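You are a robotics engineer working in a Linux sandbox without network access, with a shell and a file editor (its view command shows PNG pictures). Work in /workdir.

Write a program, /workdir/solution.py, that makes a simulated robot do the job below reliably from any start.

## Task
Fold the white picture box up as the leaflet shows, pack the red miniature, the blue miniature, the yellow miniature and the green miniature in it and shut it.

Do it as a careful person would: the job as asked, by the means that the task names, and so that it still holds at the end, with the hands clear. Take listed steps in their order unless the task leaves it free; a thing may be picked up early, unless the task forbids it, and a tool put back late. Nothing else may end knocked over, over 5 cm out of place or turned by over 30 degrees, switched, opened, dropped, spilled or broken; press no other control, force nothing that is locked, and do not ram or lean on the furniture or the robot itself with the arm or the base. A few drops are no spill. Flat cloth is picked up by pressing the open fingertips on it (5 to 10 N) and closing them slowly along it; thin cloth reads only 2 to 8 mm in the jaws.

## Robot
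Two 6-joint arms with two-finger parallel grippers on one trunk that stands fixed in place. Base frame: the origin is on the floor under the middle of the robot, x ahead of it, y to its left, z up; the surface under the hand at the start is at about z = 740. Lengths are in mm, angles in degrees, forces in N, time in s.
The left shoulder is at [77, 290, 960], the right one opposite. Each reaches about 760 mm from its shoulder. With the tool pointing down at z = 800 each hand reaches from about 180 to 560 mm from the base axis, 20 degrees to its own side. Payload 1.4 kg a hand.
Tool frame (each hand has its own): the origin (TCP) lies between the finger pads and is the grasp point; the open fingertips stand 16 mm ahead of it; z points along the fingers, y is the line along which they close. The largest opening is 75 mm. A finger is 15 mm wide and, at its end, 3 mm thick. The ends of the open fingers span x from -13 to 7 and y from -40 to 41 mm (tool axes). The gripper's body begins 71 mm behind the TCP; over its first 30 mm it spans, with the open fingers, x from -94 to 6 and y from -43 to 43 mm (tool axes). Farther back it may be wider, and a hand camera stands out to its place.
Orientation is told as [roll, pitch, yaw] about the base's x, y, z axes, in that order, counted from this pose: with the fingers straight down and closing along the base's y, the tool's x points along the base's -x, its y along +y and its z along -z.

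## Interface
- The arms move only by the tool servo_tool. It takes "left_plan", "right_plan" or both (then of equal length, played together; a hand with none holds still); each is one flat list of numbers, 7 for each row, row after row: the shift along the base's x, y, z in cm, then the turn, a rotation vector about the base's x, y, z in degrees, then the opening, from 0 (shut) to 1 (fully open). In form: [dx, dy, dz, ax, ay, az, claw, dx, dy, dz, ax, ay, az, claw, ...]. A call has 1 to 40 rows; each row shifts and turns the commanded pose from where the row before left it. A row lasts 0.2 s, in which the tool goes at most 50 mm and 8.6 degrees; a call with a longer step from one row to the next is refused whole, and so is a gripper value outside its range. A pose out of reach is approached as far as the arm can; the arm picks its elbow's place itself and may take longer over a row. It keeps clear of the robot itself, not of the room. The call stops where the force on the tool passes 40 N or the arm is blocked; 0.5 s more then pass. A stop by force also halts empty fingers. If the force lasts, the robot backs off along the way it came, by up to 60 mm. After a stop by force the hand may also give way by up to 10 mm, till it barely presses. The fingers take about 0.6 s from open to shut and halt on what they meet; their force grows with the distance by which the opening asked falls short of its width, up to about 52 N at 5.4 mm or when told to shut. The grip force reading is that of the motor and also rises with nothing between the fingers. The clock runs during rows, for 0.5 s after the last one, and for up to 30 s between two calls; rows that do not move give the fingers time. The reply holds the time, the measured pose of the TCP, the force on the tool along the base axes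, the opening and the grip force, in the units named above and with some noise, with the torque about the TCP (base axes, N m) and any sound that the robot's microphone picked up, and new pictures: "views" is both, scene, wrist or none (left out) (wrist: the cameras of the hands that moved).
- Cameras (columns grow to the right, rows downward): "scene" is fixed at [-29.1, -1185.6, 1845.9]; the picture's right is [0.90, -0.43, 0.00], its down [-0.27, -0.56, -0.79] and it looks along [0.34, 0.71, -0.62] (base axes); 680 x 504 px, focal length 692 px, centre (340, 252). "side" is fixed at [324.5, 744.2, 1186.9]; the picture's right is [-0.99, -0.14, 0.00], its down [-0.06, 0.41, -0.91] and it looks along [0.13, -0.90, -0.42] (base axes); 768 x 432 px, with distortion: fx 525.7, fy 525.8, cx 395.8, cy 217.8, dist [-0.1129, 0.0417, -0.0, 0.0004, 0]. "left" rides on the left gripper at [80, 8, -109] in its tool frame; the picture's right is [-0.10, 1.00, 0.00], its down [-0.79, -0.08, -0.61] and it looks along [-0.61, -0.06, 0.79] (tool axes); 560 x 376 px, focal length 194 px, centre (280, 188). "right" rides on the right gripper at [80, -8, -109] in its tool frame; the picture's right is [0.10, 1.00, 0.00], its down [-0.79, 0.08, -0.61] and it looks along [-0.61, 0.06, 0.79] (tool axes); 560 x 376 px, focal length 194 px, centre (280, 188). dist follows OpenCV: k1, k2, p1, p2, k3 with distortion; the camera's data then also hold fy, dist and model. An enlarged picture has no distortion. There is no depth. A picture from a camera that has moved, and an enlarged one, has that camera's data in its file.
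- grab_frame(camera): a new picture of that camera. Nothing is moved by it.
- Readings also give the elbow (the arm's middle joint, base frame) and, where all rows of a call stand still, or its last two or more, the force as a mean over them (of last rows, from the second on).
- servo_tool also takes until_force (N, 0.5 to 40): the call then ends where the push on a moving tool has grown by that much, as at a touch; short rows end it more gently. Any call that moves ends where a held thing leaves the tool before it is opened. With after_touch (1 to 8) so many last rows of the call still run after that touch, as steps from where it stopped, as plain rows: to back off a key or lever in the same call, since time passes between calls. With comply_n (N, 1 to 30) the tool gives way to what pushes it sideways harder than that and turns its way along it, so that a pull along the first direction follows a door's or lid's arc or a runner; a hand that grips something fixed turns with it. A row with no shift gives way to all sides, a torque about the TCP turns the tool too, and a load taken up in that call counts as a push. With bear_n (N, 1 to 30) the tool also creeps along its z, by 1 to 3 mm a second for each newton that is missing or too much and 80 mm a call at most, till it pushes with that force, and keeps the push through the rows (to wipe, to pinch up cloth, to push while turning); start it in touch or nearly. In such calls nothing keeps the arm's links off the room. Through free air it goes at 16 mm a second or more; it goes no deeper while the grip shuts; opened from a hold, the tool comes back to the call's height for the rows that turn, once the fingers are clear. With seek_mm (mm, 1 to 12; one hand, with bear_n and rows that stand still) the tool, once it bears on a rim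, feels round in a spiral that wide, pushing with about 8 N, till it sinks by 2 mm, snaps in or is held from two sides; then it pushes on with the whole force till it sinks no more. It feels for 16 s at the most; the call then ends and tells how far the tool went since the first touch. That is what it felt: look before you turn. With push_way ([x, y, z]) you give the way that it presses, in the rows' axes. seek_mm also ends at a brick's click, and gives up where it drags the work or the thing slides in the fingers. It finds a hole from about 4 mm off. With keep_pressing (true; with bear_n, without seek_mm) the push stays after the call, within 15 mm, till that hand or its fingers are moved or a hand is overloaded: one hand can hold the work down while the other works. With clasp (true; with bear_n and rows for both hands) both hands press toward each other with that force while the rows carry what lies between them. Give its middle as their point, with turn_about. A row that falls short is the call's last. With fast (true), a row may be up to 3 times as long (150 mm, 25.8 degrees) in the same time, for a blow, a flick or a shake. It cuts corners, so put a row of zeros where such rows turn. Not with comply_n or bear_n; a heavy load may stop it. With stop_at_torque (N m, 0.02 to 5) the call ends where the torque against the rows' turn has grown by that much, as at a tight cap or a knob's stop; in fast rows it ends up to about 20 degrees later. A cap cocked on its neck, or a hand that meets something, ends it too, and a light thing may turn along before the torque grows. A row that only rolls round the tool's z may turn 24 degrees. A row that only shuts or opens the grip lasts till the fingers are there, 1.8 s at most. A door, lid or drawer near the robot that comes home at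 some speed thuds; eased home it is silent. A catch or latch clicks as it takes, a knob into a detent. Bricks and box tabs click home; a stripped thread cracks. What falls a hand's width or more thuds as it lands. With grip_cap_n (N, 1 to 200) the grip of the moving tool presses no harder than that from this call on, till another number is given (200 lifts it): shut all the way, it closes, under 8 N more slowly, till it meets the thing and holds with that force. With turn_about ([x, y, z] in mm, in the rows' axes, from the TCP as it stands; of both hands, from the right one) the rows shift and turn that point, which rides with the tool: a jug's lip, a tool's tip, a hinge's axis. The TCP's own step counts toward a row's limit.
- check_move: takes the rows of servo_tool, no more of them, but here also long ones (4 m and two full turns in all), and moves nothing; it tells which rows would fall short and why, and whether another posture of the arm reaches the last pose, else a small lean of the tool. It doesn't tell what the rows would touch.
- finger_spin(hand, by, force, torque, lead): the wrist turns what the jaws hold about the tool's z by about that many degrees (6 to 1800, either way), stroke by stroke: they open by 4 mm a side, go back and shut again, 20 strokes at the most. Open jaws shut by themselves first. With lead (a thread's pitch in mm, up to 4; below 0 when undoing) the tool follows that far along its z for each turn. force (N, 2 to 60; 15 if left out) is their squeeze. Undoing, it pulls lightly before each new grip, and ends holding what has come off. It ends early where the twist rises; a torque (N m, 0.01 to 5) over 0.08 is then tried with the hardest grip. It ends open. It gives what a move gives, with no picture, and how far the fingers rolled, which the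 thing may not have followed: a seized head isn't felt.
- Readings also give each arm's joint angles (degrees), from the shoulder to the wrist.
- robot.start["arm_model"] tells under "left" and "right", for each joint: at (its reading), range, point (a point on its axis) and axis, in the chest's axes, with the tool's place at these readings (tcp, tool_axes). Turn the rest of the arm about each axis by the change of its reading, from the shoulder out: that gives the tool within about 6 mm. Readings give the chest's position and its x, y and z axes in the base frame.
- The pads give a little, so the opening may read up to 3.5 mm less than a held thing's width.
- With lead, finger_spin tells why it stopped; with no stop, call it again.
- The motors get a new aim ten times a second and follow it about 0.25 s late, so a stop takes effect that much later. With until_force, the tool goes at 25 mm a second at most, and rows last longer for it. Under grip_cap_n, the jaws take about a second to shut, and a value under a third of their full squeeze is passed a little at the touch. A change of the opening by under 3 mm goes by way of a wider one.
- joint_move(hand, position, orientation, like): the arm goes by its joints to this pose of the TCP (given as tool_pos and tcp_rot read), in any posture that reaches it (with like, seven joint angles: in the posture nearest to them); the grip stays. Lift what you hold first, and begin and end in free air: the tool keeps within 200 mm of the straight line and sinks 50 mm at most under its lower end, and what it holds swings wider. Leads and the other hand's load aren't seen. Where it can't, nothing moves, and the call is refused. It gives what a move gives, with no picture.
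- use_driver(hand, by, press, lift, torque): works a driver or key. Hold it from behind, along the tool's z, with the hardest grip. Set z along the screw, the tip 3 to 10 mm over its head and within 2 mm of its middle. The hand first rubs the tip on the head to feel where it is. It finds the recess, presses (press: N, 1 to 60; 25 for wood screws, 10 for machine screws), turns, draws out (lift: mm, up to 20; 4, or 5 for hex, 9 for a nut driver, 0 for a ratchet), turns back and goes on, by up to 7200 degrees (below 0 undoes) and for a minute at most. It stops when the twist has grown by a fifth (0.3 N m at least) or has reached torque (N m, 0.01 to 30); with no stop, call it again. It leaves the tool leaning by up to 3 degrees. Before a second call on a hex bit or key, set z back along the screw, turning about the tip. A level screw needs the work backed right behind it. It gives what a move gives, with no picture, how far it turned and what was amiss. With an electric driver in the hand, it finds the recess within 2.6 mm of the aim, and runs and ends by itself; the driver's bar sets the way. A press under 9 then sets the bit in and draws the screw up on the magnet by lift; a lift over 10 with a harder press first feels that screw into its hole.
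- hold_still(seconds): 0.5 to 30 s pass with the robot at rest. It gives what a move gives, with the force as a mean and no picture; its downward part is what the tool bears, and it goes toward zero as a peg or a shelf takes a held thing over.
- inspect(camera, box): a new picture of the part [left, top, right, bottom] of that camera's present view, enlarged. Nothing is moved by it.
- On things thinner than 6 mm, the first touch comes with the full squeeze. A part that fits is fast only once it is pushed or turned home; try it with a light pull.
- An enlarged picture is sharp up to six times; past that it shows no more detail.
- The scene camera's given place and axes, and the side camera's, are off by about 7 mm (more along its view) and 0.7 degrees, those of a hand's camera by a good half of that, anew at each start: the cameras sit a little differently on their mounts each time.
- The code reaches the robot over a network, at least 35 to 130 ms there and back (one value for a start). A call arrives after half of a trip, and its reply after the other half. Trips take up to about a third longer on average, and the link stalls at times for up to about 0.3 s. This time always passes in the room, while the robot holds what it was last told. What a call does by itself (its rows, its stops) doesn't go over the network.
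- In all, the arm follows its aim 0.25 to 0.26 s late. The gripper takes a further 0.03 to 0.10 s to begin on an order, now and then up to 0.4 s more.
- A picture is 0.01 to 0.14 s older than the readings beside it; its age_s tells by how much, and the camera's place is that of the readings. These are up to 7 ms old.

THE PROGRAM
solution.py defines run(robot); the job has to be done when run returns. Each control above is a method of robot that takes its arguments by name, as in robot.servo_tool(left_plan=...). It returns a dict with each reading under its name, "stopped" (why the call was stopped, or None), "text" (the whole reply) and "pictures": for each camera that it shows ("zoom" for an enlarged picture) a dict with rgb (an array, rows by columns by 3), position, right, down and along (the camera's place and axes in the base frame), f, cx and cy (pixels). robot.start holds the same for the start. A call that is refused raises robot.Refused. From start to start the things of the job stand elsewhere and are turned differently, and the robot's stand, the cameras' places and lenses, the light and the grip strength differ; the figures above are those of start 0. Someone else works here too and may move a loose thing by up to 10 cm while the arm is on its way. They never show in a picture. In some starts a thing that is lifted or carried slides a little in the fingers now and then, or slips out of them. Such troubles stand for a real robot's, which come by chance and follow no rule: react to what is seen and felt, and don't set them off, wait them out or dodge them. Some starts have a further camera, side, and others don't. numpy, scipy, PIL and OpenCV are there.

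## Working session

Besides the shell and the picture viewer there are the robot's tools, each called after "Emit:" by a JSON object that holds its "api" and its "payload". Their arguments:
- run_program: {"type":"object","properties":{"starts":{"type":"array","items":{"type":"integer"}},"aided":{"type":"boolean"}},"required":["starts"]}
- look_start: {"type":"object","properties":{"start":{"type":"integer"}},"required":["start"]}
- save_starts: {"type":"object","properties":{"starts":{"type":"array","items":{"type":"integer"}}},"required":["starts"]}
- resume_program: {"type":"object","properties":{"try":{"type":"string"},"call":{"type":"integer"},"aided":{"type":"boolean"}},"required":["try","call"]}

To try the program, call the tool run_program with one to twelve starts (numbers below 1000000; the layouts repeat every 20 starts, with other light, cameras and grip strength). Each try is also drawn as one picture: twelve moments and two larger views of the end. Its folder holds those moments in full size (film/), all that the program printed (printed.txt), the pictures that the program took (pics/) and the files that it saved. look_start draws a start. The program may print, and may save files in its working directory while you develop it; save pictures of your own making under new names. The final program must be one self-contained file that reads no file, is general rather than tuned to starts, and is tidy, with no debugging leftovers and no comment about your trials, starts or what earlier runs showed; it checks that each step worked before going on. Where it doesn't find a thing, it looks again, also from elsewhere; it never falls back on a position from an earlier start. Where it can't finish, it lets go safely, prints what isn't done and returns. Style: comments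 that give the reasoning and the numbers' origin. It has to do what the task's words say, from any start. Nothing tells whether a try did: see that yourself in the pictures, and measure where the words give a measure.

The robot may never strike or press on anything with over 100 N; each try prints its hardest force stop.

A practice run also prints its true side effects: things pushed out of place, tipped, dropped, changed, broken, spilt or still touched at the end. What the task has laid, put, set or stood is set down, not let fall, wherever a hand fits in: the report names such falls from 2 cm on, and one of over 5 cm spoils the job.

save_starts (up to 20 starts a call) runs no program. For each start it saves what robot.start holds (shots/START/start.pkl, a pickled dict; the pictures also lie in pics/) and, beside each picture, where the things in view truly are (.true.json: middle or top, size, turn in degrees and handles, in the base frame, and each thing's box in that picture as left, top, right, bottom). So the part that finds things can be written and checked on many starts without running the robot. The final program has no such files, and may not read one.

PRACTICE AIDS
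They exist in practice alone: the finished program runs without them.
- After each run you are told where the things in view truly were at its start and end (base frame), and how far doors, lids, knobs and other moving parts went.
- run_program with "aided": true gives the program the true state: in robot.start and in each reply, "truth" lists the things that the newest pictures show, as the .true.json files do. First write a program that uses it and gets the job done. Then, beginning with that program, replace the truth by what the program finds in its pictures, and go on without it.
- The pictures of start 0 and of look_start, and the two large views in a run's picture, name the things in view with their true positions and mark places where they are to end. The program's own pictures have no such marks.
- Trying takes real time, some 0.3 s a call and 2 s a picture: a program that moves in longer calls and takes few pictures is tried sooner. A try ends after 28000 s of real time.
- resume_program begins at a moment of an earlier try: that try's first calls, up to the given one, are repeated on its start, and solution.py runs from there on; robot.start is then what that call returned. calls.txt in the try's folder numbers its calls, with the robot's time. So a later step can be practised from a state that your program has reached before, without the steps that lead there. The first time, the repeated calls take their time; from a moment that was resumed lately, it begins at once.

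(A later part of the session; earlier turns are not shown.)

```bash
cd /workdir; cat src/arm.py src/dev.py mk lg dryall
```

```text
import copy

import numpy as np
import cv2
from scipy.spatial.transform import Rotation

DOWN = np.diag([-1.0, 1.0, -1.0])
JOINTS = [0, 1, 3, 4, 5, 6]
FRICTION = np.array([0.26, 0.68, 0.48, 0.47, 0.41, 0.35])
SAG = np.array([0.04, -0.40, 0.20, -0.08, -0.06, 0.09])
BACKLASH = np.array([0.15, 0.06, 0.04, 0.06, 0.05, 0.03])
STIFFNESS = np.array([80.0, 80.0, 80.0, 10.0, 10.0, 10.0])
FINGER_BALLS = [(0, 2, 10, 6), (-8, 4, -10, 12), (-13, 10, -42, 19), (-50, 8, -50, 19), (-13, 10, -78, 20),
                (-75, 10, -78, 20)]
HAND_BALLS = [(-45, 0, -85, 34), (-45, 0, -115, 34), (0, 0, -125, 12), (25, 0, -125, 12), (50, 0, -125, 12),
              (85, 0, -118, 22)]
SPAN = 75.0
UP = np.array([0.0, 0.0, 1.0])
SHUT_TIP = np.array([0.0, 0.0, 16.0])


def vec(*v):
    return np.array(v, float)


def turn(*degrees):
    return cv2.Rodrigues(np.radians(np.array(degrees, float).ravel()))[0]


def turn_of(R):
    return np.degrees(cv2.Rodrigues(R)[0].ravel())


def gap(a, b):
    return (np.linalg.norm(a[:, None, :3] - b[:, :3], axis=2) - a[:, 3:] - b[:, 3]).min()


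class Unreachable(Exception):
    pass


class Chain:
    def __init__(self, model, chest):
        self.at = np.array(model['at'])[JOINTS]
        self.points = np.array(model['point'])[JOINTS] + chest
        axes = np.array(model['axis'])[JOINTS]
        self.axes = axes / np.linalg.norm(axes, axis=1)[:, None]
        self.limits = np.array(model['range'])[JOINTS]
        self.tcp = np.array(model['tcp']) + chest
        self.tool = Rotation.from_matrix(np.array(model['tool_axes']).T).as_matrix()
        self.wrist = self.tool.T @ (self.points[4] - self.tcp)

    def frames(self, q):
        R, t = np.eye(3), np.zeros(3)
        axes, points = np.empty((6, 3)), np.empty((6, 3))
        for i in range(6):
            axes[i], points[i] = R @ self.axes[i], R @ self.points[i] + t
            R = R @ turn(self.axes[i] * (q[i] - self.at[i]))
            t = points[i] - R @ self.points[i]
        return R @ self.tcp + t, R @ self.tool, axes, points

    def pose(self, q):
        return self.frames(q)[:2]

    def solve(self, p, R, q):
        q = np.array(q, float)
        for _ in range(40):
            now, Rnow, axes, points = self.frames(q)
            miss = np.r_[p - now, np.radians(turn_of(R @ Rnow.T)) * 200]
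            if np.abs(miss).max() < 0.02:
                return q
            J = np.vstack([np.cross(axes, now - points).T, axes.T * 200])
            step = np.degrees(np.linalg.solve(J.T @ J + 25 * np.eye(6), J.T @ miss))
            q += step * min(1.0, 25 / np.abs(step).max())
        raise Unreachable('no posture for %s' % np.round(p))

    def inverse(self, p, R):
        wrist = p + R @ self.wrist
        away = wrist - self.points[0]
        home = self.tcp + self.tool @ self.wrist - self.points[0]
        bearing = np.degrees(np.arctan2(away[1], away[0]) - np.arctan2(home[1], home[0]))
        q = vec(self.at[0] + bearing * np.sign(self.axes[0][2]), 30, 70, 60, 90, 0)
        _, R0, axes, _ = self.frames(q)
        q[5] = np.clip(turn_of(R @ R0.T) @ axes[5], -118, 118)
        q = self.solve(p, R, q)
        q[5] = (q[5] + 180) % 360 - 180
        if self.room(q) < 2:
            raise Unreachable('joints %s' % np.round(q))
        return q

    def balls(self, q, opening):
        p, R, _, joints = self.frames(q)
        hand = [(x, side * (opening / 2 + y), z, r) for side in (1, -1) for x, y, z, r in FINGER_BALLS] + HAND_BALLS
        hand = np.array(hand, float)
        hand[:, :3] = hand[:, :3] @ R.T + p
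        arm = [[*joints[4], 47], [*joints[3], 55]]
        arm += [[*(joints[3] + (joints[2] - joints[3]) * s), 38] for s in np.linspace(0.2, 1, 6)]
        return np.vstack([hand, arm])

    def room(self, q):
        return min((q - self.limits[:, 0]).min(), (self.limits[:, 1] - q).min())


class Arm:
    def __init__(self, rig, name):
        self.rig, self.name, self.own = rig, name, 1 if name == 'left' else -1
        self.chain = Chain(rig.reply['arm_model'][name], np.array(rig.reply['chest position']))
        self.claw = min(SPAN, rig.reply[name + '_opening'])
        self.error = lambda q: np.zeros(6)
        self.slip = np.zeros(6)
        self.resync()

    def reading(self):
        r = self.rig.reply
        R = Rotation.from_euler('xyz', r[self.name + '_tcp_rot'], degrees=True).as_matrix() @ DOWN
        return np.array(r[self.name + '_tool_pos']), R

    def joints(self):
        return self.chain.solve(*self.reading(), np.array(self.rig.reply[self.name + '_joint angles'])[JOINTS])

    def true(self, q):
        return q + self.error(q) - BACKLASH * self.slip

    def pose(self):
        return self.chain.pose(self.true(self.joints()))

    def goal(self):
        return self.chain.pose(self.true(self.q))

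    def resync(self):
        self.command = self.reading()
        self.q = self.joints()
        self.push = np.zeros(3)
        self.rows = []

    def at(self, point=SHUT_TIP):
        p, R = self.pose()
        return p + R @ point

    def opening(self):
        return self.rig.reply[self.name + '_opening']

    def settle(self):
        p, R = self.chain.pose(self.joints())
        wanted, Rwanted = self.chain.pose(self.q)
        self.command = self.command[0] + p - wanted, self.command[1] @ Rwanted.T @ R
        return self

    def lack(self, point):
        p, R, axes, points = self.chain.frames(self.joints())
        wanted, Rwanted = self.chain.pose(self.q)
        J = np.cross(axes, p + R @ point - points).T
        give = J / STIFFNESS @ J.T / 1000 + np.eye(3)
        return np.linalg.solve(give, wanted + Rwanted @ point - p - R @ point)

    def grip(self):
        return self.rig.reply[self.name + '_grasp_force']

    def force(self):
        return np.array(self.rig.reply[self.name + '_force'])

    def add(self, p, R, point, push, claw):
        before = self.true(self.q)
        wanted = self.chain.solve(p, R, before)
        self.slip = np.clip(self.slip + (wanted - before) / 0.12, -1, 1)
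        q = self.q + wanted - before
        q += wanted - self.true(q)
        _, _, axes, points = self.chain.frames(q)
        torque = np.cross(axes, p + R @ point - points) @ push / 1000
        aim = q + SAG + FRICTION * self.slip + np.degrees(torque / STIFFNESS)
        if self.chain.room(aim) < 0.5:
            raise Unreachable('%s joints %s' % (self.name, np.round(aim)))
        cp, cR = self.chain.pose(aim)
        shift, swing = cp - self.command[0], turn_of(cR @ self.command[1].T)
        n = int(max(np.linalg.norm(shift) / 48, np.linalg.norm(swing) / 8.4)) + 1
        self.rows += [[*(shift / 10 / n), *(swing / n), np.clip(claw / SPAN, 0, 1)]] * n
        self.command, self.q, self.push, self.claw = (cp, cR), q, push, claw
        self.rig.planned(self, q, aim)

    def to(self, place=None, R=None, point=SHUT_TIP, push=(0, 0, 0), claw=None, step=30.0, gradually=False):
        p0, R0 = self.goal()
        start = p0 + R0 @ point
        place = start if place is None else np.asarray(place, float)
        R = R0 if R is None else R
        swing = turn_of(R @ R0.T)
        push0, push = self.push, np.asarray(push, float)
        claw0, claw = self.claw, self.claw if claw is None else claw
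        n = int(max(np.linalg.norm(place - start) / step, np.linalg.norm(swing) / min(7.0, step),
                    np.linalg.norm(push - push0) / 4)) + 1
        for s in np.arange(1, n + 1) / n:
            Rs = turn(swing * s) @ R0
            self.add(start + (place - start) * s - Rs @ point, Rs, point, push0 + (push - push0) * s,
                     claw0 + (claw - claw0) * s if gradually else claw)
        return self

    def posture(self, place, R, point=SHUT_TIP):
        p = np.asarray(place, float) - R @ point
        return self.chain.inverse(p, R)

    def swing(self, q1, claw):
        q0 = self.true(self.q)
        reach = np.linalg.norm(self.chain.pose(q1)[0] - self.goal()[0])
        n = int(max(np.abs(q1 - q0).max() / 5.0, reach / 35)) + 1
        for s in np.arange(1, n + 1) / n:
            self.add(*self.chain.pose(q0 + (q1 - q0) * s), SHUT_TIP, np.zeros(3), claw)
        return self

    def wait(self, rows, claw=None):
        self.claw = self.claw if claw is None else claw
        self.rows += [[0, 0, 0, 0, 0, 0, np.clip(self.claw / SPAN, 0, 1)]] * rows
        return self

    def go(self, **options):
        return self.rig.go(**options)


class Rig:
    def __init__(self, robot):
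        self.robot, self.reply = robot, robot.start
        self.left, self.right = Arm(self, 'left'), Arm(self, 'right')

    def go(self, **options):
        arms = [a for a in (self.left, self.right) if a.rows]
        n = max([len(a.rows) for a in arms], default=0)
        for a in arms:
            a.wait(n - len(a.rows))
        whole = True
        for first in range(0, n, 40):
            plans = {a.name + '_plan': [float(v) for row in a.rows[first:first + 40] for v in row] for a in arms}
            self.reply = self.robot.servo_tool(**plans, **options)
            self.note(arms)
            if self.reply['stopped']:
                for a in arms:
                    a.resync()
                return False
            whole = whole and 'out of reach' not in self.reply['text']
        for a in arms:
            a.rows = []
        return whole

    def note(self, arms):
        pass

    def planned(self, arm, q, aim):
        pass


MARGINS = vec(25, 50, 40, 170, -640)
SWEEP = vec(6, 6, 5, 3.5, 3, 1.8)


class Route:
    def __init__(self, arm, other, things, opening):
        self.arm, self.things, self.opening = arm, things, opening
        self.other = other.chain.balls(other.true(other.q), other.claw)

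    def clearance(self, q):
        balls = self.arm.chain.balls(q, self.opening)
        x, bottom = balls[:, 0], balls[:, 2] - balls[:, 3]
        return vec(gap(balls[:20], self.things), gap(balls, self.other), bottom.min() - TABLE,
                   (x - balls[:, 3] + np.maximum(0, bottom - 880) * 2)[:20].min(), -(x + balls[:, 3]).max())

    def slack(self, path, ends, enough):
        worst = 0.0
        for a, b in zip(path, path[1:]):
            n = int(np.linalg.norm((b - a) * SWEEP) / 18) + 1
            for q in np.linspace(a, b, n + 1)[1:]:
                needs = [clear - 4 + 0.1 * np.linalg.norm((q - end) * SWEEP) for end, clear in ends]
                worst = min(worst, (self.clearance(q) - np.min([MARGINS, *needs], 0)).min())
                if worst < enough:
                    return worst
        return worst

    def find(self, goal):
        chain, start = self.arm.chain, self.arm.true(self.arm.q)
        ends = [(q, self.clearance(q)) for q in (start, goal)]
        chance = np.random.default_rng(0)
        def stray(q, size):
            return np.clip(q + chance.normal(size=6) * size / SWEEP, chain.limits[:, 0] + 6, chain.limits[:, 1] - 6)
        def backed(q, by):
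            p, R = chain.pose(q)
            try:
                return stray(chain.solve(p - R[:, 2] * by / 2 + (0, 0, by / 2), R, q), 0)
            except Unreachable:
                return q
        paths = [[start, goal]]
        for by in (25, 50, 90):
            first, last = backed(start, by), backed(goal, by)
            paths += [[start, first, goal], [start, last, goal], [start, first, last, goal]]
            paths += [[start, first, stray((first + last) / 2, size), last, goal] for size in np.linspace(30, 140, 60)]
        paths.sort(key=lambda path: np.linalg.norm(np.diff(path, axis=0) * SWEEP, axis=1).sum())
        best, most = None, -np.inf
        for path in paths:
            slack = self.slack(path, ends, most)
            if slack > most:
                best, most = path, slack
            if most >= 0:
                break
        self.most = most
        return best[1:]


import pickle,builtins,os,traceback
DRY=os.getcwd().startswith('/tmp/dry')
NOTES=True; MAXBAD=5; import time
LOG=open('log.txt','w')
def log(*a): builtins.print(*a,file=LOG,flush=True)
def f1(v,f='%.1f'): return '('+' '.join(f%x for x in np.ravel(v))+')'
TN={'left side':'side+','right side':'side-','left front ear':'ear+','right front ear':'ear-','left back ear':'heel+','right back ear':'heel-','front wall':'front','wall top':'top','inner wall':'inner','back wall':'back','lid':'lid','left lid wing':'wing+','right lid wing':'wing-','lid flap':'flap'}
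def tr(r): return {t['name'].replace('white picture box','').strip():t for t in r.get('truth',[])}
def tangs(r): return {TN[k]:v['now'] for k,v in tr(r).items() if 'now' in v and k in TN}
def save(n,rgb): cv2.imwrite(n+'.jpg',rgb[...,::-1],[cv2.IMWRITE_JPEG_QUALITY,92])
def draw(v,R,t):
    im=v.rgb.copy(); keep,P,sl,miss,w,_=v.edges(R,t,1)
    for u,ww in zip(v.project(P),w): cv2.circle(im,tuple(int(x) for x in np.round(u)),1,(255,0,0) if ww<.4 else (0,0,255),-1)
    return im
class Spy:
    def __init__(s,robot,start,n): s.r,s.start,s.n,s.Refused=robot,start,n,robot.Refused; s.fresh={}; s.truth={}; s.box=None; s.things={}
    def __getattr__(s,k):
        def call(**a):
            r=getattr(s.r,k)(**a); s.n+=1; s.truth.update(tangs(r)); s.fresh.update(tangs(r)); s.things.update(tr(r))
            if '' in tr(r): t=tr(r)['']; s.box=vec(*t['centre'],(t['yaw']+360)%360-180,t['tilt'])
            for l in r['text'].split('\n'):
                if l and not l.startswith(('time','left_','right_','chest','left joints','right joints','stops so far')) and k in('servo_tool','hold_still'): log('  >>',s.n,l.replace('stopped in ','').replace('; the commanded pose is now the measured one','').replace('out of reach, approached as far as the arm can','OOR')[:130])
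            return r
        return call
class Dev(Job):
    n=0; rec=[]
    def local(s,P): return s.heading().T@(P-s.box[:3])
    def look(s,*arms):
        if DRY: s.eye.P[range(4,19),range(4,19)]=1; return [View(s.robot.start['pictures'][a.name]) for a in arms]
        s.robot.fresh={}
        return Job.look(s,*arms)
    def looked(s,shots,fits):
        e=s.eye
        if fits is None:
            s.before=e.x.copy(),e.P.copy(),[e.seen_at[a] for a in(s.left,s.right)]
            return
        T=s.robot.fresh; bad={k:s.angle(k)-v for k,v in T.items() if abs(s.angle(k)-v)>4.5}
        off=s.box[[0,1,3]]-s.robot.box[[0,1,3]]; jump=s.off is None or np.abs(off-s.off).max()>4; s.off=off
        s.rec.append(dict(shots=[(v.rgb,v.free,a.name,qq,a.slip.copy(),v.f,v.centre) for v,a,qq in shots],before=s.before,x=e.x.copy(),truth=dict(T),box=s.robot.box,things=dict(s.robot.things),n=s.n,tints=s.tints))
        for v,a,_ in shots: save('v%03d'%s.n,draw(v,*e.frames())); s.n+=1
        new={k:v for k,v in T.items() if abs(v-s.last.get(k,0))>3.5}; s.last.update(new)
        log('v%03d'%(s.n-1),'#%d'%s.robot.n,''.join(a.name[0] for _,a,_ in shots),'/'.join('%.2f'%f[1] for f in fits),f1(s.box[[0,1,3]],'%.0f'),('off'+f1(off,'%.0f'))*int(jump),' '.join('%s=%.0f'%kv for kv in new.items()),'ERR '*bool(bad)+' '.join('%s%+.0f'%kv for kv in bad.items()))
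    def tmini(s,colour):
        t=s.robot.things[colour+' miniature']; return vec(*t['centre'][:2],t['centre'][2]-8,t['yaw']%180-90)
    def find_mini(s,view,colour,floor=BOARD_TOP):
        if DRY: return None if floor!=BOARD_TOP else vec(*s.place(*s.packed[colour][:2],3),0) if colour in s.packed else s.tmini(colour)
        p=Job.find_mini(s,view,colour,floor); builtins.print(' '+colour[0]+('-' if p is None else f1((p-s.tmini(colour))[[0,1,3]]-(*s.off[:2],0),'%.0f')),end='',file=LOG); return p
    def chose(s,arm,tilt,p): log('  PICK',arm.name,tilt,f1(p[:2],'%.0f'))
    def in_hand(s,off): log(' in hand',f1(off,'%.0f'))
    def stowed(s,colour):
        if DRY: return
        s.robot.inspect(camera='side',box=[20,20,660,420])
        t=s.tmini(colour); b=s.robot.box
        log('     in box',f1(turn(0,0,-b[3])@(t[:3]-vec(*b[:2],740)),'%.0f'),'%.0f'%(t[3]-b[3]))
    def troubled(s,e):
        log('TROUBLE #%d'%s.robot.n,repr(e),[f.name for f in traceback.extract_tb(e.__traceback__)[1:5]]); s.bad=getattr(s,'bad',0)+1
        pickle.dump(s.state(),open('ck_t%d.pkl'%s.robot.n,'wb'))
        if s.bad>MAXBAD: raise RuntimeError('enough')
    def note(s,name,arm=None,keep=False):
        arm=arm or s.left
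        s.robot.fresh={}; R=s.rig.reply
        if name and NOTES: s.robot.inspect(camera='side',box=[20,20,660,420])
        p,Rr=arm.pose(); gp,gR=arm.goal()
        log('   ',' '.join('%s=%.0f%s'%(n,s.robot.truth.get(n,-99),'?'*(n not in s.robot.fresh)) for n in name.split()),'o%.1f g%.0f'%(arm.opening(),arm.grip()),'e',f1(s.heading().T@(p+Rr@SHUT_TIP-gp-gR@SHUT_TIP),'%.0f'),'F',f1(R[arm.name+'_force'],'%.0f'))
    def routed(s,route,path):
        if route.most<0: log('ROUTE',route.arm.name,'%.0f'%route.most,len(path),[f.line[:60] for f in traceback.extract_stack()[-5:-2]][-2:])
    def trace(s,arm,force=0): DRY or builtins.print(' F'+f1(arm.force(),'%.0f') if force else ' %s%.0f/g%.0f'%(arm.name[0],arm.opening(),arm.grip()),file=LOG,end='')
    def probe(s,hand,tag=''): s.note(hand.name,hand.arm)
    def shot(s,cam='scene',at=(0,0,20),w=110):
        if DRY: return
        if cam in('left','right'): box=[100,20,460,300]
        else:
            u=View(s.robot.start['pictures'][cam]).project(s.place(*at)); box=[int(max(0,u[0]-w)),int(max(0,u[1]-w*.7)),int(u[0]+w),int(u[1]+w*.7)]
        r=s.robot.inspect(camera=cam,box=box); save('v%03d'%s.n,r['pictures']['zoom']['rgb']); log('v%03d'%s.n,'zoom',cam); s.n+=1
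    def state(s):
        e=s.eye
        return dict(start=s.robot.start,n=s.robot.n,truth=s.robot.truth,tbox=s.robot.box,things=s.robot.things,reply={k:v for k,v in s.rig.reply.items() if k!='pictures'},x=e.x,P=e.P,seen=[e.seen_at[a] for a in(s.left,s.right)],
            arms=[{k:getattr(a,k) for k in('command','q','push','claw','slip','rows')} for a in(s.left,s.right)],job={k:v for k,v in s.__dict__.items() if k not in('robot','rig','left','right','arms','eye','box','n','last','before')})
    def restore(s,c):
        e=s.eye; e.x[:]=c['x']; e.P[:]=c['P']; s.rig.reply=c['reply']; s.robot.truth,s.robot.box,s.robot.things=c['truth'],c['tbox'],c['things']; s.__dict__.update(c['job'])
        for a,q,d in zip((s.left,s.right),c['seen'],c['arms']): e.seen_at[a]=q; a.__dict__.update(d)
WORST={}; GAP=45; JOB=[]
def planned(rig,arm,q,aim):
    if not DRY: return
    o=rig.left if arm is rig.right else rig.right; b=arm.chain.balls(q,arm.claw); c=arm.chain.balls(aim,arm.claw)[:20]; c=c[c[:,2]-c[:,3]<880]
    where=tuple(f.name for f in traceback.extract_stack() if f.filename.endswith('solution.py') and f.name not in('planned','add','to','swing','run','travel','rise','route','attempt','gather','<lambda>'))
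    card=np.vstack([d@R.T+t for d,R,t in zip(BLANK.dots,*JOB[0].eye.frames())]); card=np.c_[card,np.zeros(len(card))]
    for k,v,lim in(('armcard',gap(b[12:],card),5),('gap',gap(b,o.chain.balls(o.q,o.claw)),GAP),('stand',(c[:,0]-c[:,3]).min(initial=999),160)):
        if v<lim and v<WORST.get((k,arm.name,where),999): WORST[k,arm.name,where]=v
Rig.planned=planned
def run(robot):
    c=pickle.load(open(RESUME,'rb')) if RESUME else None; t0=time.time()
    if DRY and c: robot.r.update(c['reply'])
    spy=Spy(robot,c['start'] if c else robot.start,c['n'] if c else 0); s=Dev(spy); s.off=None; s.last={}; JOB.append(s)
    spy.things.update(tr(spy.start))
    if c: s.restore(c); s.bad=0
    try:
        for step in TODO or STEPS:
            log('==',step,'#%d'%spy.n,time.strftime('%H:%M:%S'),'t=%.0f'%s.rig.reply['time']); pickle.dump(s.state(),open('ck_%s.pkl'%step,'wb'))
            if not s.attempt(getattr(s,step)): log('GAVE UP'); break
        pickle.dump(s.state(),open('ck_end.pkl','wb'))
    except Exception as e: log('CRASH',repr(e)); [log('  at',f.name,f.line[:90]) for f in traceback.extract_tb(e.__traceback__)[-3:]]
    for k,v in WORST.items(): log('WARN',k,'%.0f'%v)
    log('== end #%d'%spy.n,time.strftime('%H:%M:%S')); pickle.dump(s.rec,open('rec.pkl','wb'))
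#!/bin/bash
# ./mk START [RUN CKPT [steps...]]   builds the dev solution (optionally resuming) and dry-runs it
cd /workdir; S=$1; R=None; T='[]'
if [ -n "$2" ]; then D=$(ls -d runs/$2*_start$S | tail -1); R="'/workdir/$D/ck_$3.pkl'"; C=$3; shift 3; T=$(python3 -c "import sys;print(sys.argv[1:])" "$@"); [ "$T" = '[]' ] && T="STEPS[STEPS.index('$C'):]"
python3 -c "import pickle;print('resume try','$(basename $D)','call',pickle.load(open($R,'rb'))['n'])"; fi
(cat src/arm.py src/box.py src/eye.py src/find.py src/job.py src/dev.py; [ -f src/x.py ] && cat src/x.py; echo "RESUME=$R; TODO=$T") > solution.py
python3 dry.py $((S%20)) 2>&1 | tail -4; grep -v ' push (' /tmp/dry/log.txt | grep -v "^==" | tail -12 | cut -c1-170
#!/bin/bash
# ./lg START [from-regex [to-regex]]  (first range only)
cd /workdir; awk -v a="${2:-.}" -v b="${3:-NEVER}" 'on&&$0~b{print;exit} $0~a{on=1} on' $(./last $1)/log.txt | sed 's/the held thing left the tool/HL/; s/ (left hand)/L/; s/ (right hand)/R/; s/  */ /g' | grep -v -E '^ >> [0-9]+ row [0-9]+[LR]: HL|^v[0-9]+ #[0-9]+ [lr]+ 0.[7-9][0-9] \([-0-9 ]*\) $' | cut -c1-${W:-200}
#!/bin/bash
cd /workdir; for n in ${@:-$(seq 0 19)}; do python3 dry.py $n >/dev/null 2>&1 || echo "$n failed"; grep -E "TROUBLE|CRASH|ROUTE|WARN|GAVE|  at " /tmp/dry/log.txt | grep -v -E "gap.*'lever'|armcard.*fold_flap|stand.*grip_edge.* 15[5-9]" | uniq | cut -c1-150 | sed "s/^/$n: /" | head -7; echo -n "$n:" $(grep PICK /tmp/dry/log.txt | cut -c8- | sed "s/eft//;s/ight//") " | "; done
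```

```bash
cd /workdir; cat src/box.py src/eye.py src/find.py
```

```text
TABLE = 740.0
CARD = 2.8


def mirrored(half):
    return half + [(-x, y) for x, y in half[::-1]]


def flipped(outline, side):
    return [(side * x, y) for x, y in outline]


def blank_panels():
    panels = [('base', None, (0, 0), (0, 1), mirrored([(91.5, -96.5), (91.5, 96.5)])),
              ('front', 'base', (0, 96.5), (0, 1), mirrored([(92.5, 96.5), (92.5, 135.7)])),
              ('top', 'front', (0, 135.7), (0, 1), mirrored([(88.3, 135.7), (88.3, 142.6)])),
              ('inner', 'top', (0, 142.6), (0, 1),
               mirrored([(88.3, 142.6), (85.5, 179), (67.5, 179), (65.5, 182), (34.5, 182), (32.5, 179)])),
              ('back', 'base', (0, -96.5), (0, -1), mirrored([(91.5, -135.5), (91.5, -96.5)])),
              ('lid', 'back', (0, -135.5), (0, -1), mirrored([(87.5, -318.4), (87.5, -135.5)])),
              ('flap', 'lid', (0, -318.4), (0, -1), mirrored([(70.5, -351), (82, -318.4)]))]
    for side, mark in ((1, '+'), (-1, '-')):
        panels += [
            ('side' + mark, 'base', (side * 91.5, 0), (side, 0),
             flipped([(91.5, -93.5), (130.5, -93.5), (130.5, 93.5), (91.5, 93.5)], side)),
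            ('ear' + mark, 'side' + mark, (0, 93.5), (0, 1),
             flipped([(94.5, 93.5), (128.5, 93.5), (128.5, 123.5), (118.5, 143.5), (94.5, 143.5)], side)),
            ('heel' + mark, 'side' + mark, (0, -93.5), (0, -1),
             flipped([(94.5, -93.5), (128.5, -93.5), (128.5, -120), (118.5, -140), (94.5, -140)], side)),
            ('wing' + mark, 'lid', (side * 87.5, 0), (side, 0),
             flipped([(87.5, -142), (95, -144.2), (103, -150.8), (111, -161.5), (118, -176), (118, -302),
                      (87.5, -313)], side))]
    return panels


class Blank:
    def __init__(self):
        panels = blank_panels()
        self.names = [p[0] for p in panels]
        self.parent = [self.names.index(p[1]) if p[1] else -1 for p in panels]
        self.pivot = np.array([[*p[2], CARD / 2] for p in panels])
        self.axis = np.array([[p[3][1], -p[3][0], 0] for p in panels], float)
        self.outline = []
        for p in panels:
            o = np.array(p[4], float)
            self.outline.append(o if cv2.contourArea(o.astype(np.float32), True) > 0 else o[::-1])
        self.moves = np.eye(len(panels), dtype=bool)
        for i, parent in enumerate(self.parent):
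            if parent >= 0:
                self.moves[i] |= self.moves[parent]
        self.moves[:, 0] = False
        rims = [(i, o) for i, o in enumerate(self.outline)]
        rims += [(0, vec((x - 18, 87.7), (x - 18, 92.3), (x + 18, 92.3), (x + 18, 87.7))) for x in (-50, 50)]
        owner, spot, along = [], [], []
        for i, o in rims:
            for a, b in zip(o, np.roll(o, -1, 0)):
                n = max(1, round(np.linalg.norm(b - a) / 4))
                way = (b - a) / np.linalg.norm(b - a)
                for s in (np.arange(n) + 0.5) / n:
                    beyond = a + (b - a) * s + vec(way[1], -way[0]) * 1.2
                    if not any(self.covers(k, beyond[None])[0] for k in range(len(panels)) if k != i):
                        owner.append(i), spot.append(a + (b - a) * s), along.append([*way, 0])
        self.cut = len(owner)
        self.hinge = []
        for i, o in list(enumerate(self.outline))[1:]:
            axis = self.axis[i, :2]
            run = o @ axis
            root = run[np.argsort((o - self.pivot[i, :2]) @ (-axis[1], axis[0]))[:2]]
            for s in np.arange(root.min() + 3, root.max(), 6):
                owner.append(self.parent[i]), spot.append(self.pivot[i, :2] + axis * s), along.append([*axis, 0])
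                self.hinge.append(i)
        self.owner, self.spot, self.along = np.array(owner), np.array(spot), np.array(along)
        self.dots = []
        for i, o in enumerate(self.outline):
            low, high = o.min(0) + 0.1, o.max(0) - 0.1
            x, y = np.meshgrid(*[np.linspace(a, b, int((b - a) / 18) + 2) for a, b in zip(low, high)])
            dots = np.c_[x.ravel(), y.ravel(), np.full(x.size, CARD / 2)]
            self.dots.append(dots[self.covers(i, dots[:, :2])])

    def covers(self, i, xy):
        a = self.outline[i]
        b = np.roll(a, -1, 0)
        x, y = xy[:, :1], xy[:, 1:2]
        crosses = (a[:, 1] > y) != (b[:, 1] > y)
        at = a[:, 0] + (y - a[:, 1]) * (b[:, 0] - a[:, 0]) / (b[:, 1] - a[:, 1] + 1e-9)
        return (crosses & (x < at)).sum(1) % 2 == 1

    def frames(self, pose, angles):
        R, t = np.empty((len(self.names), 3, 3)), np.empty((len(self.names), 3))
        R[0], t[0] = turn(0, 0, pose[3]), pose[:3]
        for i in range(1, len(self.names)):
            k = self.parent[i]
            R[i] = R[k] @ turn(self.axis[i] * angles[i])
            t[i] = t[k] + (R[k] - R[i]) @ self.pivot[i]
        return R, t

    def corners(self, R, t):
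        return [np.c_[o, np.full(len(o), CARD / 2)] @ R[i].T + t[i] for i, o in enumerate(self.outline)]

    def rim(self, R, t, eye):
        inside = np.einsum('kji,kj->ki', R, eye - t)[:, 2] > CARD / 2
        o, cut = self.owner, np.arange(len(self.owner)) < self.cut
        points = np.einsum('nij,nj->ni', R[o], np.c_[self.spot, np.full(len(o), CARD / 2)]) + t[o]
        along = np.einsum('nij,nj->ni', R[o], self.along)
        band = np.where(cut, (np.cross(along, R[o, :, 2]) * (eye - points)).sum(1), 0)
        face = np.where(inside[o], 1, -1)[:, None]
        points[cut] += (R[o, :, 2] * face)[cut] * CARD / 2
        a, b = R[o[~cut], :, 2], R[self.hinge, :, 2]
        bend = (a * b).sum(1)
        valley = inside[o[~cut]] & inside[self.hinge]
        points[~cut] += (a + b) * np.where(valley, 1 / np.maximum(1 + bend, 0.5), -0.8)[:, None] * CARD / 2
        return points, along * face, band, np.r_[cut[cut], bend < 0.85]

    def hidden(self, R, t, eye, points, owner):
        out = np.zeros(len(points), bool)
        for i in range(len(self.names)):
            a, b = R[i].T @ (eye - t[i]), (points - t[i]) @ R[i]
            s = (CARD / 2 - a[2]) / (b[:, 2] - a[2] + 1e-9)
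            some = (s > 0) & (s < 1) & (owner != i) & ~out
            out[some] = self.covers(i, a[:2] + (b[some, :2] - a[:2]) * s[some, None])
        return out


BLANK = Blank()


class View:
    def __init__(self, picture, tint=(0, 0)):
        self.rgb, self.tint = picture['rgb'], tint
        self.eye = np.array(picture['position'], float)
        self.R = Rotation.from_matrix(np.c_[picture['right'], picture['down'], picture['along']]).as_matrix()
        self.f, self.centre = picture['f'], vec(picture['cx'] - 0.5, picture['cy'] - 0.5)
        self.smooth = cv2.GaussianBlur(self.rgb.astype(np.float32), (0, 0), 0.7)
        self.free = np.ones(self.rgb.shape[:2], np.uint8)

    def project(self, points):
        c = (np.asarray(points) - self.eye) @ self.R
        return c[..., :2] / np.maximum(c[..., 2:], 1e-3) * self.f + self.centre

    def chroma(self):
        level = np.log(self.smooth + 8)
        return level[..., ::2] - level[..., 1:2] - self.tint

    def sample(self, image, uv):
        uv = np.clip(uv, -10, 10000).astype(np.float32)
        return cv2.remap(image, uv[..., 0], uv[..., 1], cv2.INTER_LINEAR, borderMode=cv2.BORDER_REPLICATE)

    def shows(self, uv):
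        h, w = self.free.shape
        ok = (uv > 2).all(1) & (uv[:, 0] < w - 3) & (uv[:, 1] < h - 3)
        ok[ok] = self.free[uv[ok, 1].astype(int), uv[ok, 0].astype(int)] > 0
        return ok

    def edges(self, R, t, sigma, panels=None):
        points, along, band, sharp = BLANK.rim(R, t, self.eye)
        uv = self.project(points)
        cut = np.arange(len(uv)) < BLANK.cut
        keep = np.flatnonzero(self.shows(uv) & sharp & (True if panels is None else panels[BLANK.owner]))
        keep = keep[~BLANK.hidden(R, t, self.eye, points[keep], np.where(cut, BLANK.owner, -1)[keep])]
        if not len(keep):
            return keep, np.zeros((0, 3)), np.zeros((0, 3)), np.zeros(0), np.zeros(0), np.zeros(0)
        points, uv = points[keep], uv[keep]
        run = self.project(points + along[keep]) - uv
        length = np.linalg.norm(run, axis=1)
        out = np.c_[-run[:, 1], run[:, 0]] / length[:, None]
        reach = int(2.5 * sigma + 3) * 2
        steps = np.arange(-reach - 4, reach + 5) / 2
        line = self.sample(self.smooth, uv[:, None] + out[:, None] * steps[:, None])
        fall = line[:, 2:-6] - line[:, 6:-2]
        level = np.maximum(line[:, :-8], line[:, 8:]).mean(2) + 15
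        wide = band[keep] * CARD * self.f / ((points - self.eye) ** 2).sum(1) > 0.8
        drop = np.sqrt((fall ** 2).mean(2))
        flat = cut[keep] & (points[:, 2] < TABLE + 9)
        drop[flat] = fall[flat, :, 0]
        drop[wide] = fall[wide, :, 2]
        peak = (drop >= np.roll(drop, 1, 1)) & (drop > np.roll(drop, -1, 1))
        peak[:, [0, -1]] = False
        bend = np.minimum(np.roll(drop, 1, 1) + np.roll(drop, -1, 1) - 2 * drop, -1e-3)
        place = steps[4:-4] - np.clip((np.roll(drop, -1, 1) - np.roll(drop, 1, 1)) / (2 * bend), -.5, .5) / 2
        strength = np.clip((drop / level - 0.05) / 0.12, 0, 1) * peak
        weight = strength * np.exp(-0.5 * (place / sigma) ** 2)
        total = weight.sum(1)
        miss = (weight * place).sum(1) / (total + 1e-9)
        c = (points - self.eye) @ self.R
        slope = np.c_[out, -(out * c[:, :2]).sum(1) / c[:, 2]] * (self.f / c[:, 2:]) @ self.R.T
        return keep, points, slope, miss, total / (total + 0.3), np.minimum(1, length * 2)


FINGER_APEX = vec(6.0, 39.0, 13.5)
GOOD, FAIR, POOR = 0.62, 0.5, 0.33
LOCAL = vec(0.12, 0.2, 0.25, 0.25, 0.25, 0.2)


def hand_parts(opening):
    parts = []
    for side in (1, -1):
        y = opening / 2
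        parts.append(vec((6, y, 16), (-6, y, 16), (6, y + 3, 16), (-6, y + 3, 16), (6, y + 9, -15), (-30, y + 9, -15),
                         (6, y, -15), (-30, y, -15)) * vec(1, side, 1))
        parts.append(vec((6, y + 9, -15), (-30, y + 9, -15), (6, y, -15), (-30, y, -15), (6, y + 30, -60),
                         (-95, y + 30, -62), (6, y, -62), (-95, y, -62)) * vec(1, side, 1))
    wide = max(45, opening / 2 + 32)
    parts.append(np.array([(x, y, z) for x in (8, -95) for y in (wide, -wide) for z in (-58, -100)], float))
    return parts


def tube(a, b, radius):
    return np.array([end + radius * d for end in (a, b) for d in np.vstack([np.eye(3), -np.eye(3)]) * 1.3])


class Tracker:
    def __init__(self, rig):
        self.rig = rig
        hand = [1.2, 1.2, 1.2, 2.5, 2.5, 2.5] + [0.3] * 12 + [*LOCAL] + [4.0] * 3 + [0.4] * 3
        self.P = np.diag(vec(18, 18, 3, 7, *[0.2] * 15, *hand, *hand) ** 2)
        self.x = np.zeros(len(self.P))
        self.box, self.angles = self.x[:4], self.x[4:19]
        self.first, self.seen_at, self.mount = {}, {}, {}
        for k, arm in enumerate((rig.left, rig.right)):
            self.first[arm] = 19 + 30 * k
            self.seen_at[arm] = arm.q
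            p, R = arm.reading()
            view = View(rig.reply['pictures'][arm.name])
            self.mount[arm] = R.T @ (view.eye - p), R.T @ view.R
            arm.error = lambda q, arm=arm: self.basis(arm, q) @ self.x[self.first[arm]:self.first[arm] + 24]

    def kinship(self, arm, q):
        return np.exp(-np.linalg.norm(q - self.seen_at[arm]) / 40)

    def basis(self, arm, q):
        a = np.radians(2 * q)
        return np.hstack([np.eye(6), np.diag(np.sin(a)), np.diag(np.cos(a)), np.eye(6) * self.kinship(arm, q)])

    def camera_in_tool(self, arm):
        off = self.x[self.first[arm] + 24:self.first[arm] + 30]
        return self.mount[arm][0] + off[:3], turn(off[3:]) @ self.mount[arm][1]

    def aim(self, view, arm, q):
        p, R, axes, points = arm.chain.frames(arm.true(q))
        eye, Rc = self.camera_in_tool(arm)
        view.eye, view.R = p + R @ eye, R @ Rc
        moves = np.zeros((6, len(self.x)))
        k = self.first[arm]
        moves[:, k:k + 24] = np.vstack([np.radians(np.cross(axes, view.eye - points).T), axes.T]) @ self.basis(arm, q)
        moves[:3, k + 24:k + 27] = moves[3:, k + 27:k + 30] = R
        return moves

    def cover(self, view, arm):
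        for other in self.first:
            p, R, _, joints = other.chain.frames(other.true(other.joints()))
            parts = [part @ R.T + p for part in hand_parts(other.opening())]
            if other is not arm:
                parts += [tube(p + R @ vec(-45, 0, -100), joints[4], 35), tube(joints[4], joints[3], 35),
                          tube(joints[3], joints[2], 35), tube(p + R @ vec(0, 0, -120), p + R @ vec(90, 0, -115), 20)]
            for part in parts:
                part = part[(part - view.eye) @ view.R[:, 2] > 5]
                if len(part) > 2:
                    uv = np.clip(view.project(part), -5000, 5000).astype(np.int32)
                    cv2.fillConvexPoly(view.free, cv2.convexHull(uv), 0)
        view.free = cv2.erode(view.free, np.ones((9, 9), np.uint8))

    def forget(self, index, sd, value=None):
        self.P[index, :] = self.P[:, index] = 0
        self.P[index, index] = sd ** 2
        if value is not None:
            self.x[index] = value

    def expect(self, sd, **angles):
        for name, value in angles.items():
            self.forget(4 + BLANK.names.index(name), sd, value)

    def relocate(self, x, y, yaw):
        for index, sd, value in ((0, 18, x), (1, 18, y), (3, 7, yaw)):
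            self.forget(index, sd, value)

    def loosen(self, mm, degrees):
        self.P[[0, 1, 3], [0, 1, 3]] += vec(mm, mm, degrees) ** 2
        hinges = 4 + np.flatnonzero(self.doubts() < 2)
        self.P[hinges, hinges] += 0.7 ** 2

    def frames(self):
        return BLANK.frames(self.box, self.angles)

    def take(self, arm, view):
        q = arm.joints()
        local = np.arange(18, 24) + self.first[arm]
        keep = 0.9 * self.kinship(arm, q)
        self.x[local] *= keep
        self.P[local, :] *= keep
        self.P[:, local] *= keep
        self.P[local, local] += (1 - keep ** 2) * LOCAL ** 2
        self.seen_at[arm] = q
        self.aim(view, arm, q)
        self.cover(view, arm)
        return view, arm, q

    def doubts(self):
        return np.sqrt(np.diag(self.P)[4:19])

    def equations(self, shot, R, t, sigma, panels):
        view = shot[0]
        camera = self.aim(*shot)
        keep, points, slope, miss, trust, size = view.edges(R, t, sigma, panels)
        J = -np.c_[slope, np.radians(np.cross(points - view.eye, slope))] @ camera
        J[:, :3] = slope
        J[:, 3] = np.radians(np.cross(points - t[0], slope)[:, 2])
        axes, pivots = np.einsum('kij,kj->ki', R, BLANK.axis), np.einsum('kij,kj->ki', R, BLANK.pivot) + t
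        lever = np.cross(points[:, None] - pivots, slope[:, None])
        J[:, 4:19] = np.radians((lever * axes).sum(2)) * BLANK.moves[BLANK.owner[keep]]
        return J, miss, trust * size

    def anneal(self, shots, before, prior, widest, panels=None):
        for sigma in [s for s in (14, 10, 7, 5, 3.5, 2.5, 1.7, 1.2, 0.8) if s <= widest for _ in range(2)]:
            R, t = self.frames()
            J, miss, trust = (np.concatenate(v) for v in zip(*[self.equations(s, R, t, sigma, panels) for s in shots]))
            weighted = J.T * trust / (1.5 * sigma) ** 2
            H = weighted @ J + prior
            self.x += np.linalg.solve(H, weighted @ miss - prior @ (self.x - before))
        for shot in shots:
            self.aim(*shot)
        return np.linalg.inv(H)

    def support(self, shots, angles, panels=None):
        R, t = BLANK.frames(self.box, angles)
        trust, size = np.hstack([view.edges(R, t, 1.7, panels)[4:] for view, _, _ in shots])
        return ((trust - 0.35) * size).sum(), ((trust > 0.4).sum() + 10) / (len(trust) + 18)

    def scan(self, shots, unsure, spread):
        beam = [(0.0, self.angles.copy())]
        for i, doubt in zip(np.flatnonzero(unsure), self.doubts()[unsure]):
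            later = unsure & BLANK.moves[:, i] & (np.arange(len(unsure)) > i)
            panels = BLANK.moves[:, i] & ~BLANK.moves[:, later].any(1)
            out = np.cross(UP, BLANK.axis[i])[:2]
            reach = np.abs((BLANK.spot[panels[BLANK.owner]] - BLANK.pivot[i, :2]) @ out).max()
            offs = np.arange(-spread * doubt, spread * doubt, np.degrees(2.5 / max(reach, 20)))
            tries = []
            for score, angles in beam:
                for off in offs[np.abs(angles[i] + offs - 50) < 70]:
                    bent = angles.copy()
                    bent[i] += off
                    tries.append((score + self.support(shots, bent, panels)[0] - min((off / doubt) ** 2, 6), bent))
            beam = sorted(tries, key=lambda entry: -entry[0])[:8 if later.any() else 1]
        self.angles[:] = beam[0][1]

    def fit(self, shots):
        before, prior = self.x.copy(), np.linalg.inv(self.P)
        unsure = self.doubts() > 4
        loose = BLANK.moves[:, unsure].any(1)
        strays = before + np.random.default_rng(0).normal(size=(6, len(before))) @ np.linalg.cholesky(self.P).T
        fits = []
        for self.x[:], widest in [(before, 7), (before, 14), *((x, 7) for x in strays)]:
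            P = self.anneal(shots, before, prior, widest, ~loose)
            score, share = self.support(shots, self.angles, ~loose)
            fits.append((score - (self.x - before) @ prior @ (self.x - before) / 2, share, self.x.copy(), P))
            _, share, x, P = max(fits, key=lambda fit: fit[0])
            if len(fits) > 1 and share > GOOD:
                break
        self.x[:] = x
        for spread in (3, 25) if unsure.any() else ():
            self.x[:] = x
            self.scan(shots, unsure, spread)
            centre = np.where(np.isin(np.arange(len(x)), 4 + np.flatnonzero(unsure)), self.x, before)
            P = self.anneal(shots, centre, prior, 2.5)
            if min(self.support(shots, self.angles, BLANK.moves[:, i])[1] for i in np.flatnonzero(unsure)) > FAIR:
                break
        return *self.support(shots, self.angles), self.x.copy(), P

    def see_fingers(self, arm, views):
        view = copy.copy(views[0])
        bright = np.max([v.rgb[..., 1] for v in views], 0).astype(np.float32)
        k = self.first[arm] + 24
        for side in (1, -1):
            apex = FINGER_APEX * vec(1, side, 1)
            view.eye, view.R = self.camera_in_tool(arm)
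            guess = view.project(apex)
            left, top = guess.astype(int) - 22
            patch = cv2.resize(bright[top:top + 50, left:left + 45], None, fx=4, fy=4, interpolation=cv2.INTER_CUBIC)
            dark = patch < np.percentile(patch, (3, 60)).mean()
            _, labels, stats, _ = cv2.connectedComponentsWithStats(dark.astype(np.uint8))
            rows, columns = np.nonzero(labels == 1 + np.argmax(stats[1:, cv2.CC_STAT_AREA]))
            found = vec(columns[rows < rows.min() + 12].mean(), rows.min()) / 4 - 0.375 + (left, top)
            slope = np.array([view.project(apex + d) - guess for d in np.eye(3)]).T
            J = np.zeros((2, len(self.x)))
            J[:, k:k + 6] = -np.c_[slope, np.radians(np.cross(apex - view.eye, slope))]
            gain = self.P @ J.T @ np.linalg.inv(J @ self.P @ J.T + 0.3 ** 2 * np.eye(2))
            self.x += gain @ (found - guess)
            self.P -= gain @ J @ self.P


CHROMA = {'red': vec(0.96, 0.01), 'blue': vec(-0.19, 0.6), 'yellow': vec(0.22, -0.72), 'green': vec(-0.43, -0.27)}
MINI = vec(70, 50, 16)
BOARD_TOP = TABLE + 6


def table_tint(view):
    uv = view.project(np.array([(x, y, TABLE) for x in range(240, 680, 12) for y in range(-450, 500, 12)]))
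    columns, rows = uv[view.shows(uv)].astype(int).T
    chroma = view.chroma()[rows, columns][view.smooth[rows, columns, 1] > 50]
    return np.median(chroma[chroma[:, 0] < np.percentile(chroma[:, 0], 45)], 0)


def card_votes(view):
    return np.where(view.smooth[..., 1] < 70, -0.2, np.where(view.chroma() @ (0.9, 0.45) > 0.085, 1, -1)) * view.free


def colour_votes(view, colour):
    own = CHROMA[colour] / (CHROMA[colour] @ CHROMA[colour])
    along, across = view.chroma() @ own, view.chroma() @ (-own[1], own[0])
    match = (along > 0.5) & (np.abs(across) < 0.45 * along)
    return (cv2.morphologyEx(match.astype(np.uint8), cv2.MORPH_CLOSE, np.ones((5, 5), np.uint8)) * 2.0 - 1) * view.free


def silhouette(view, solids, shrink=1):
    inside = np.zeros(view.free[::shrink, ::shrink].shape, np.uint8)
    for corners in solids:
        if ((corners - view.eye) @ view.R[:, 2]).min() > 10:
            cv2.fillConvexPoly(inside, cv2.convexHull((view.project(corners) * 16 / shrink).astype(np.int32)), 1, shift=4)
    return inside > 0


def climb(score, pose, step):
    best = score(pose)
    for _ in range(4):
        moves = [way * sign for way in np.diag(step) for sign in (1, -1)]
        while True:
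            value, k = max((score(pose + move), k) for k, move in enumerate(moves))
            if value <= best:
                break
            best, pose = value, pose + moves[k]
        step = step / 2
    return best, pose


def find_box(views, angles, around, spread):
    panels = [p for p in BLANK.corners(*BLANK.frames(vec(0, 0, 0, 0), angles)) if np.ptp(p, axis=0).max() > 100]
    cards = [card_votes(view)[::3, ::3] * (np.linalg.norm(view.eye - (*around[:2], TABLE)) / view.f) ** 2 for view in views]

    def score(pose):
        heading = turn(0, 0, pose[2])
        solids = [p @ heading.T + (*pose[:2], TABLE) for p in panels]
        return sum(card[silhouette(view, solids, 3)].sum() for view, card in zip(views, cards))
    step = vec(30, 30, 12)
    grid = np.stack(np.meshgrid(*[np.arange(-(s // d), s // d + 1) * d for s, d in zip(spread, step)]), -1)
    likely = sorted(grid.reshape(-1, 3) + around, key=score)[-4:]
    return max((climb(score, pose, step / 2) for pose in likely), key=lambda found: found[0])[1]


def mini_corners(pose):
    corners = np.array([(x, y, z) for x in (-.5, .5) for y in (-.5, .5) for z in (0, 1)]) * MINI
    return corners @ turn(0, 0, pose[3]).T + pose[:3]


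def find_mini(view, colour, frames, floor=BOARD_TOP):
    votes = colour_votes(view, colour)
    _, _, stats, middles = cv2.connectedComponentsWithStats((votes > 0).astype(np.uint8))

    def outline(pose):
        return silhouette(view, [mini_corners(vec(*pose[:2], floor, pose[2]))])
    for k in 1 + np.argsort(-stats[1:, cv2.CC_STAT_AREA])[:6]:
        ray = view.R @ vec(*(middles[k] - view.centre) / view.f, 1)
        middle = view.eye + ray * (floor + 12 - view.eye[2]) / min(ray[2], -0.01)
        if not (200 < middle[0] < 780 and abs(middle[1]) < 550):
            continue
        screens = [corners for corners, R in zip(BLANK.corners(*frames), frames[0])
                   if ((view.eye - corners[0]) @ R[:, 2]) * ((middle - corners[0]) @ R[:, 2]) < 0]
        vote = np.where(silhouette(view, screens), np.maximum(votes, 0), votes)
        if not 0.4 < stats[k, cv2.CC_STAT_AREA] / max(1, outline((*middle[:2], 0)).sum()) < 1.7:
            continue
        best, pose = max((climb(lambda pose: vote[outline(pose)].sum(), vec(*middle[:2], yaw), vec(4, 4, 8))
                          for yaw in (0, -45, 45, 90)), key=lambda found: found[0])
        if best > 0.4 * outline(pose).sum():
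            return vec(*pose[:2], floor, (pose[2] + 90) % 180 - 90)
    return None
```

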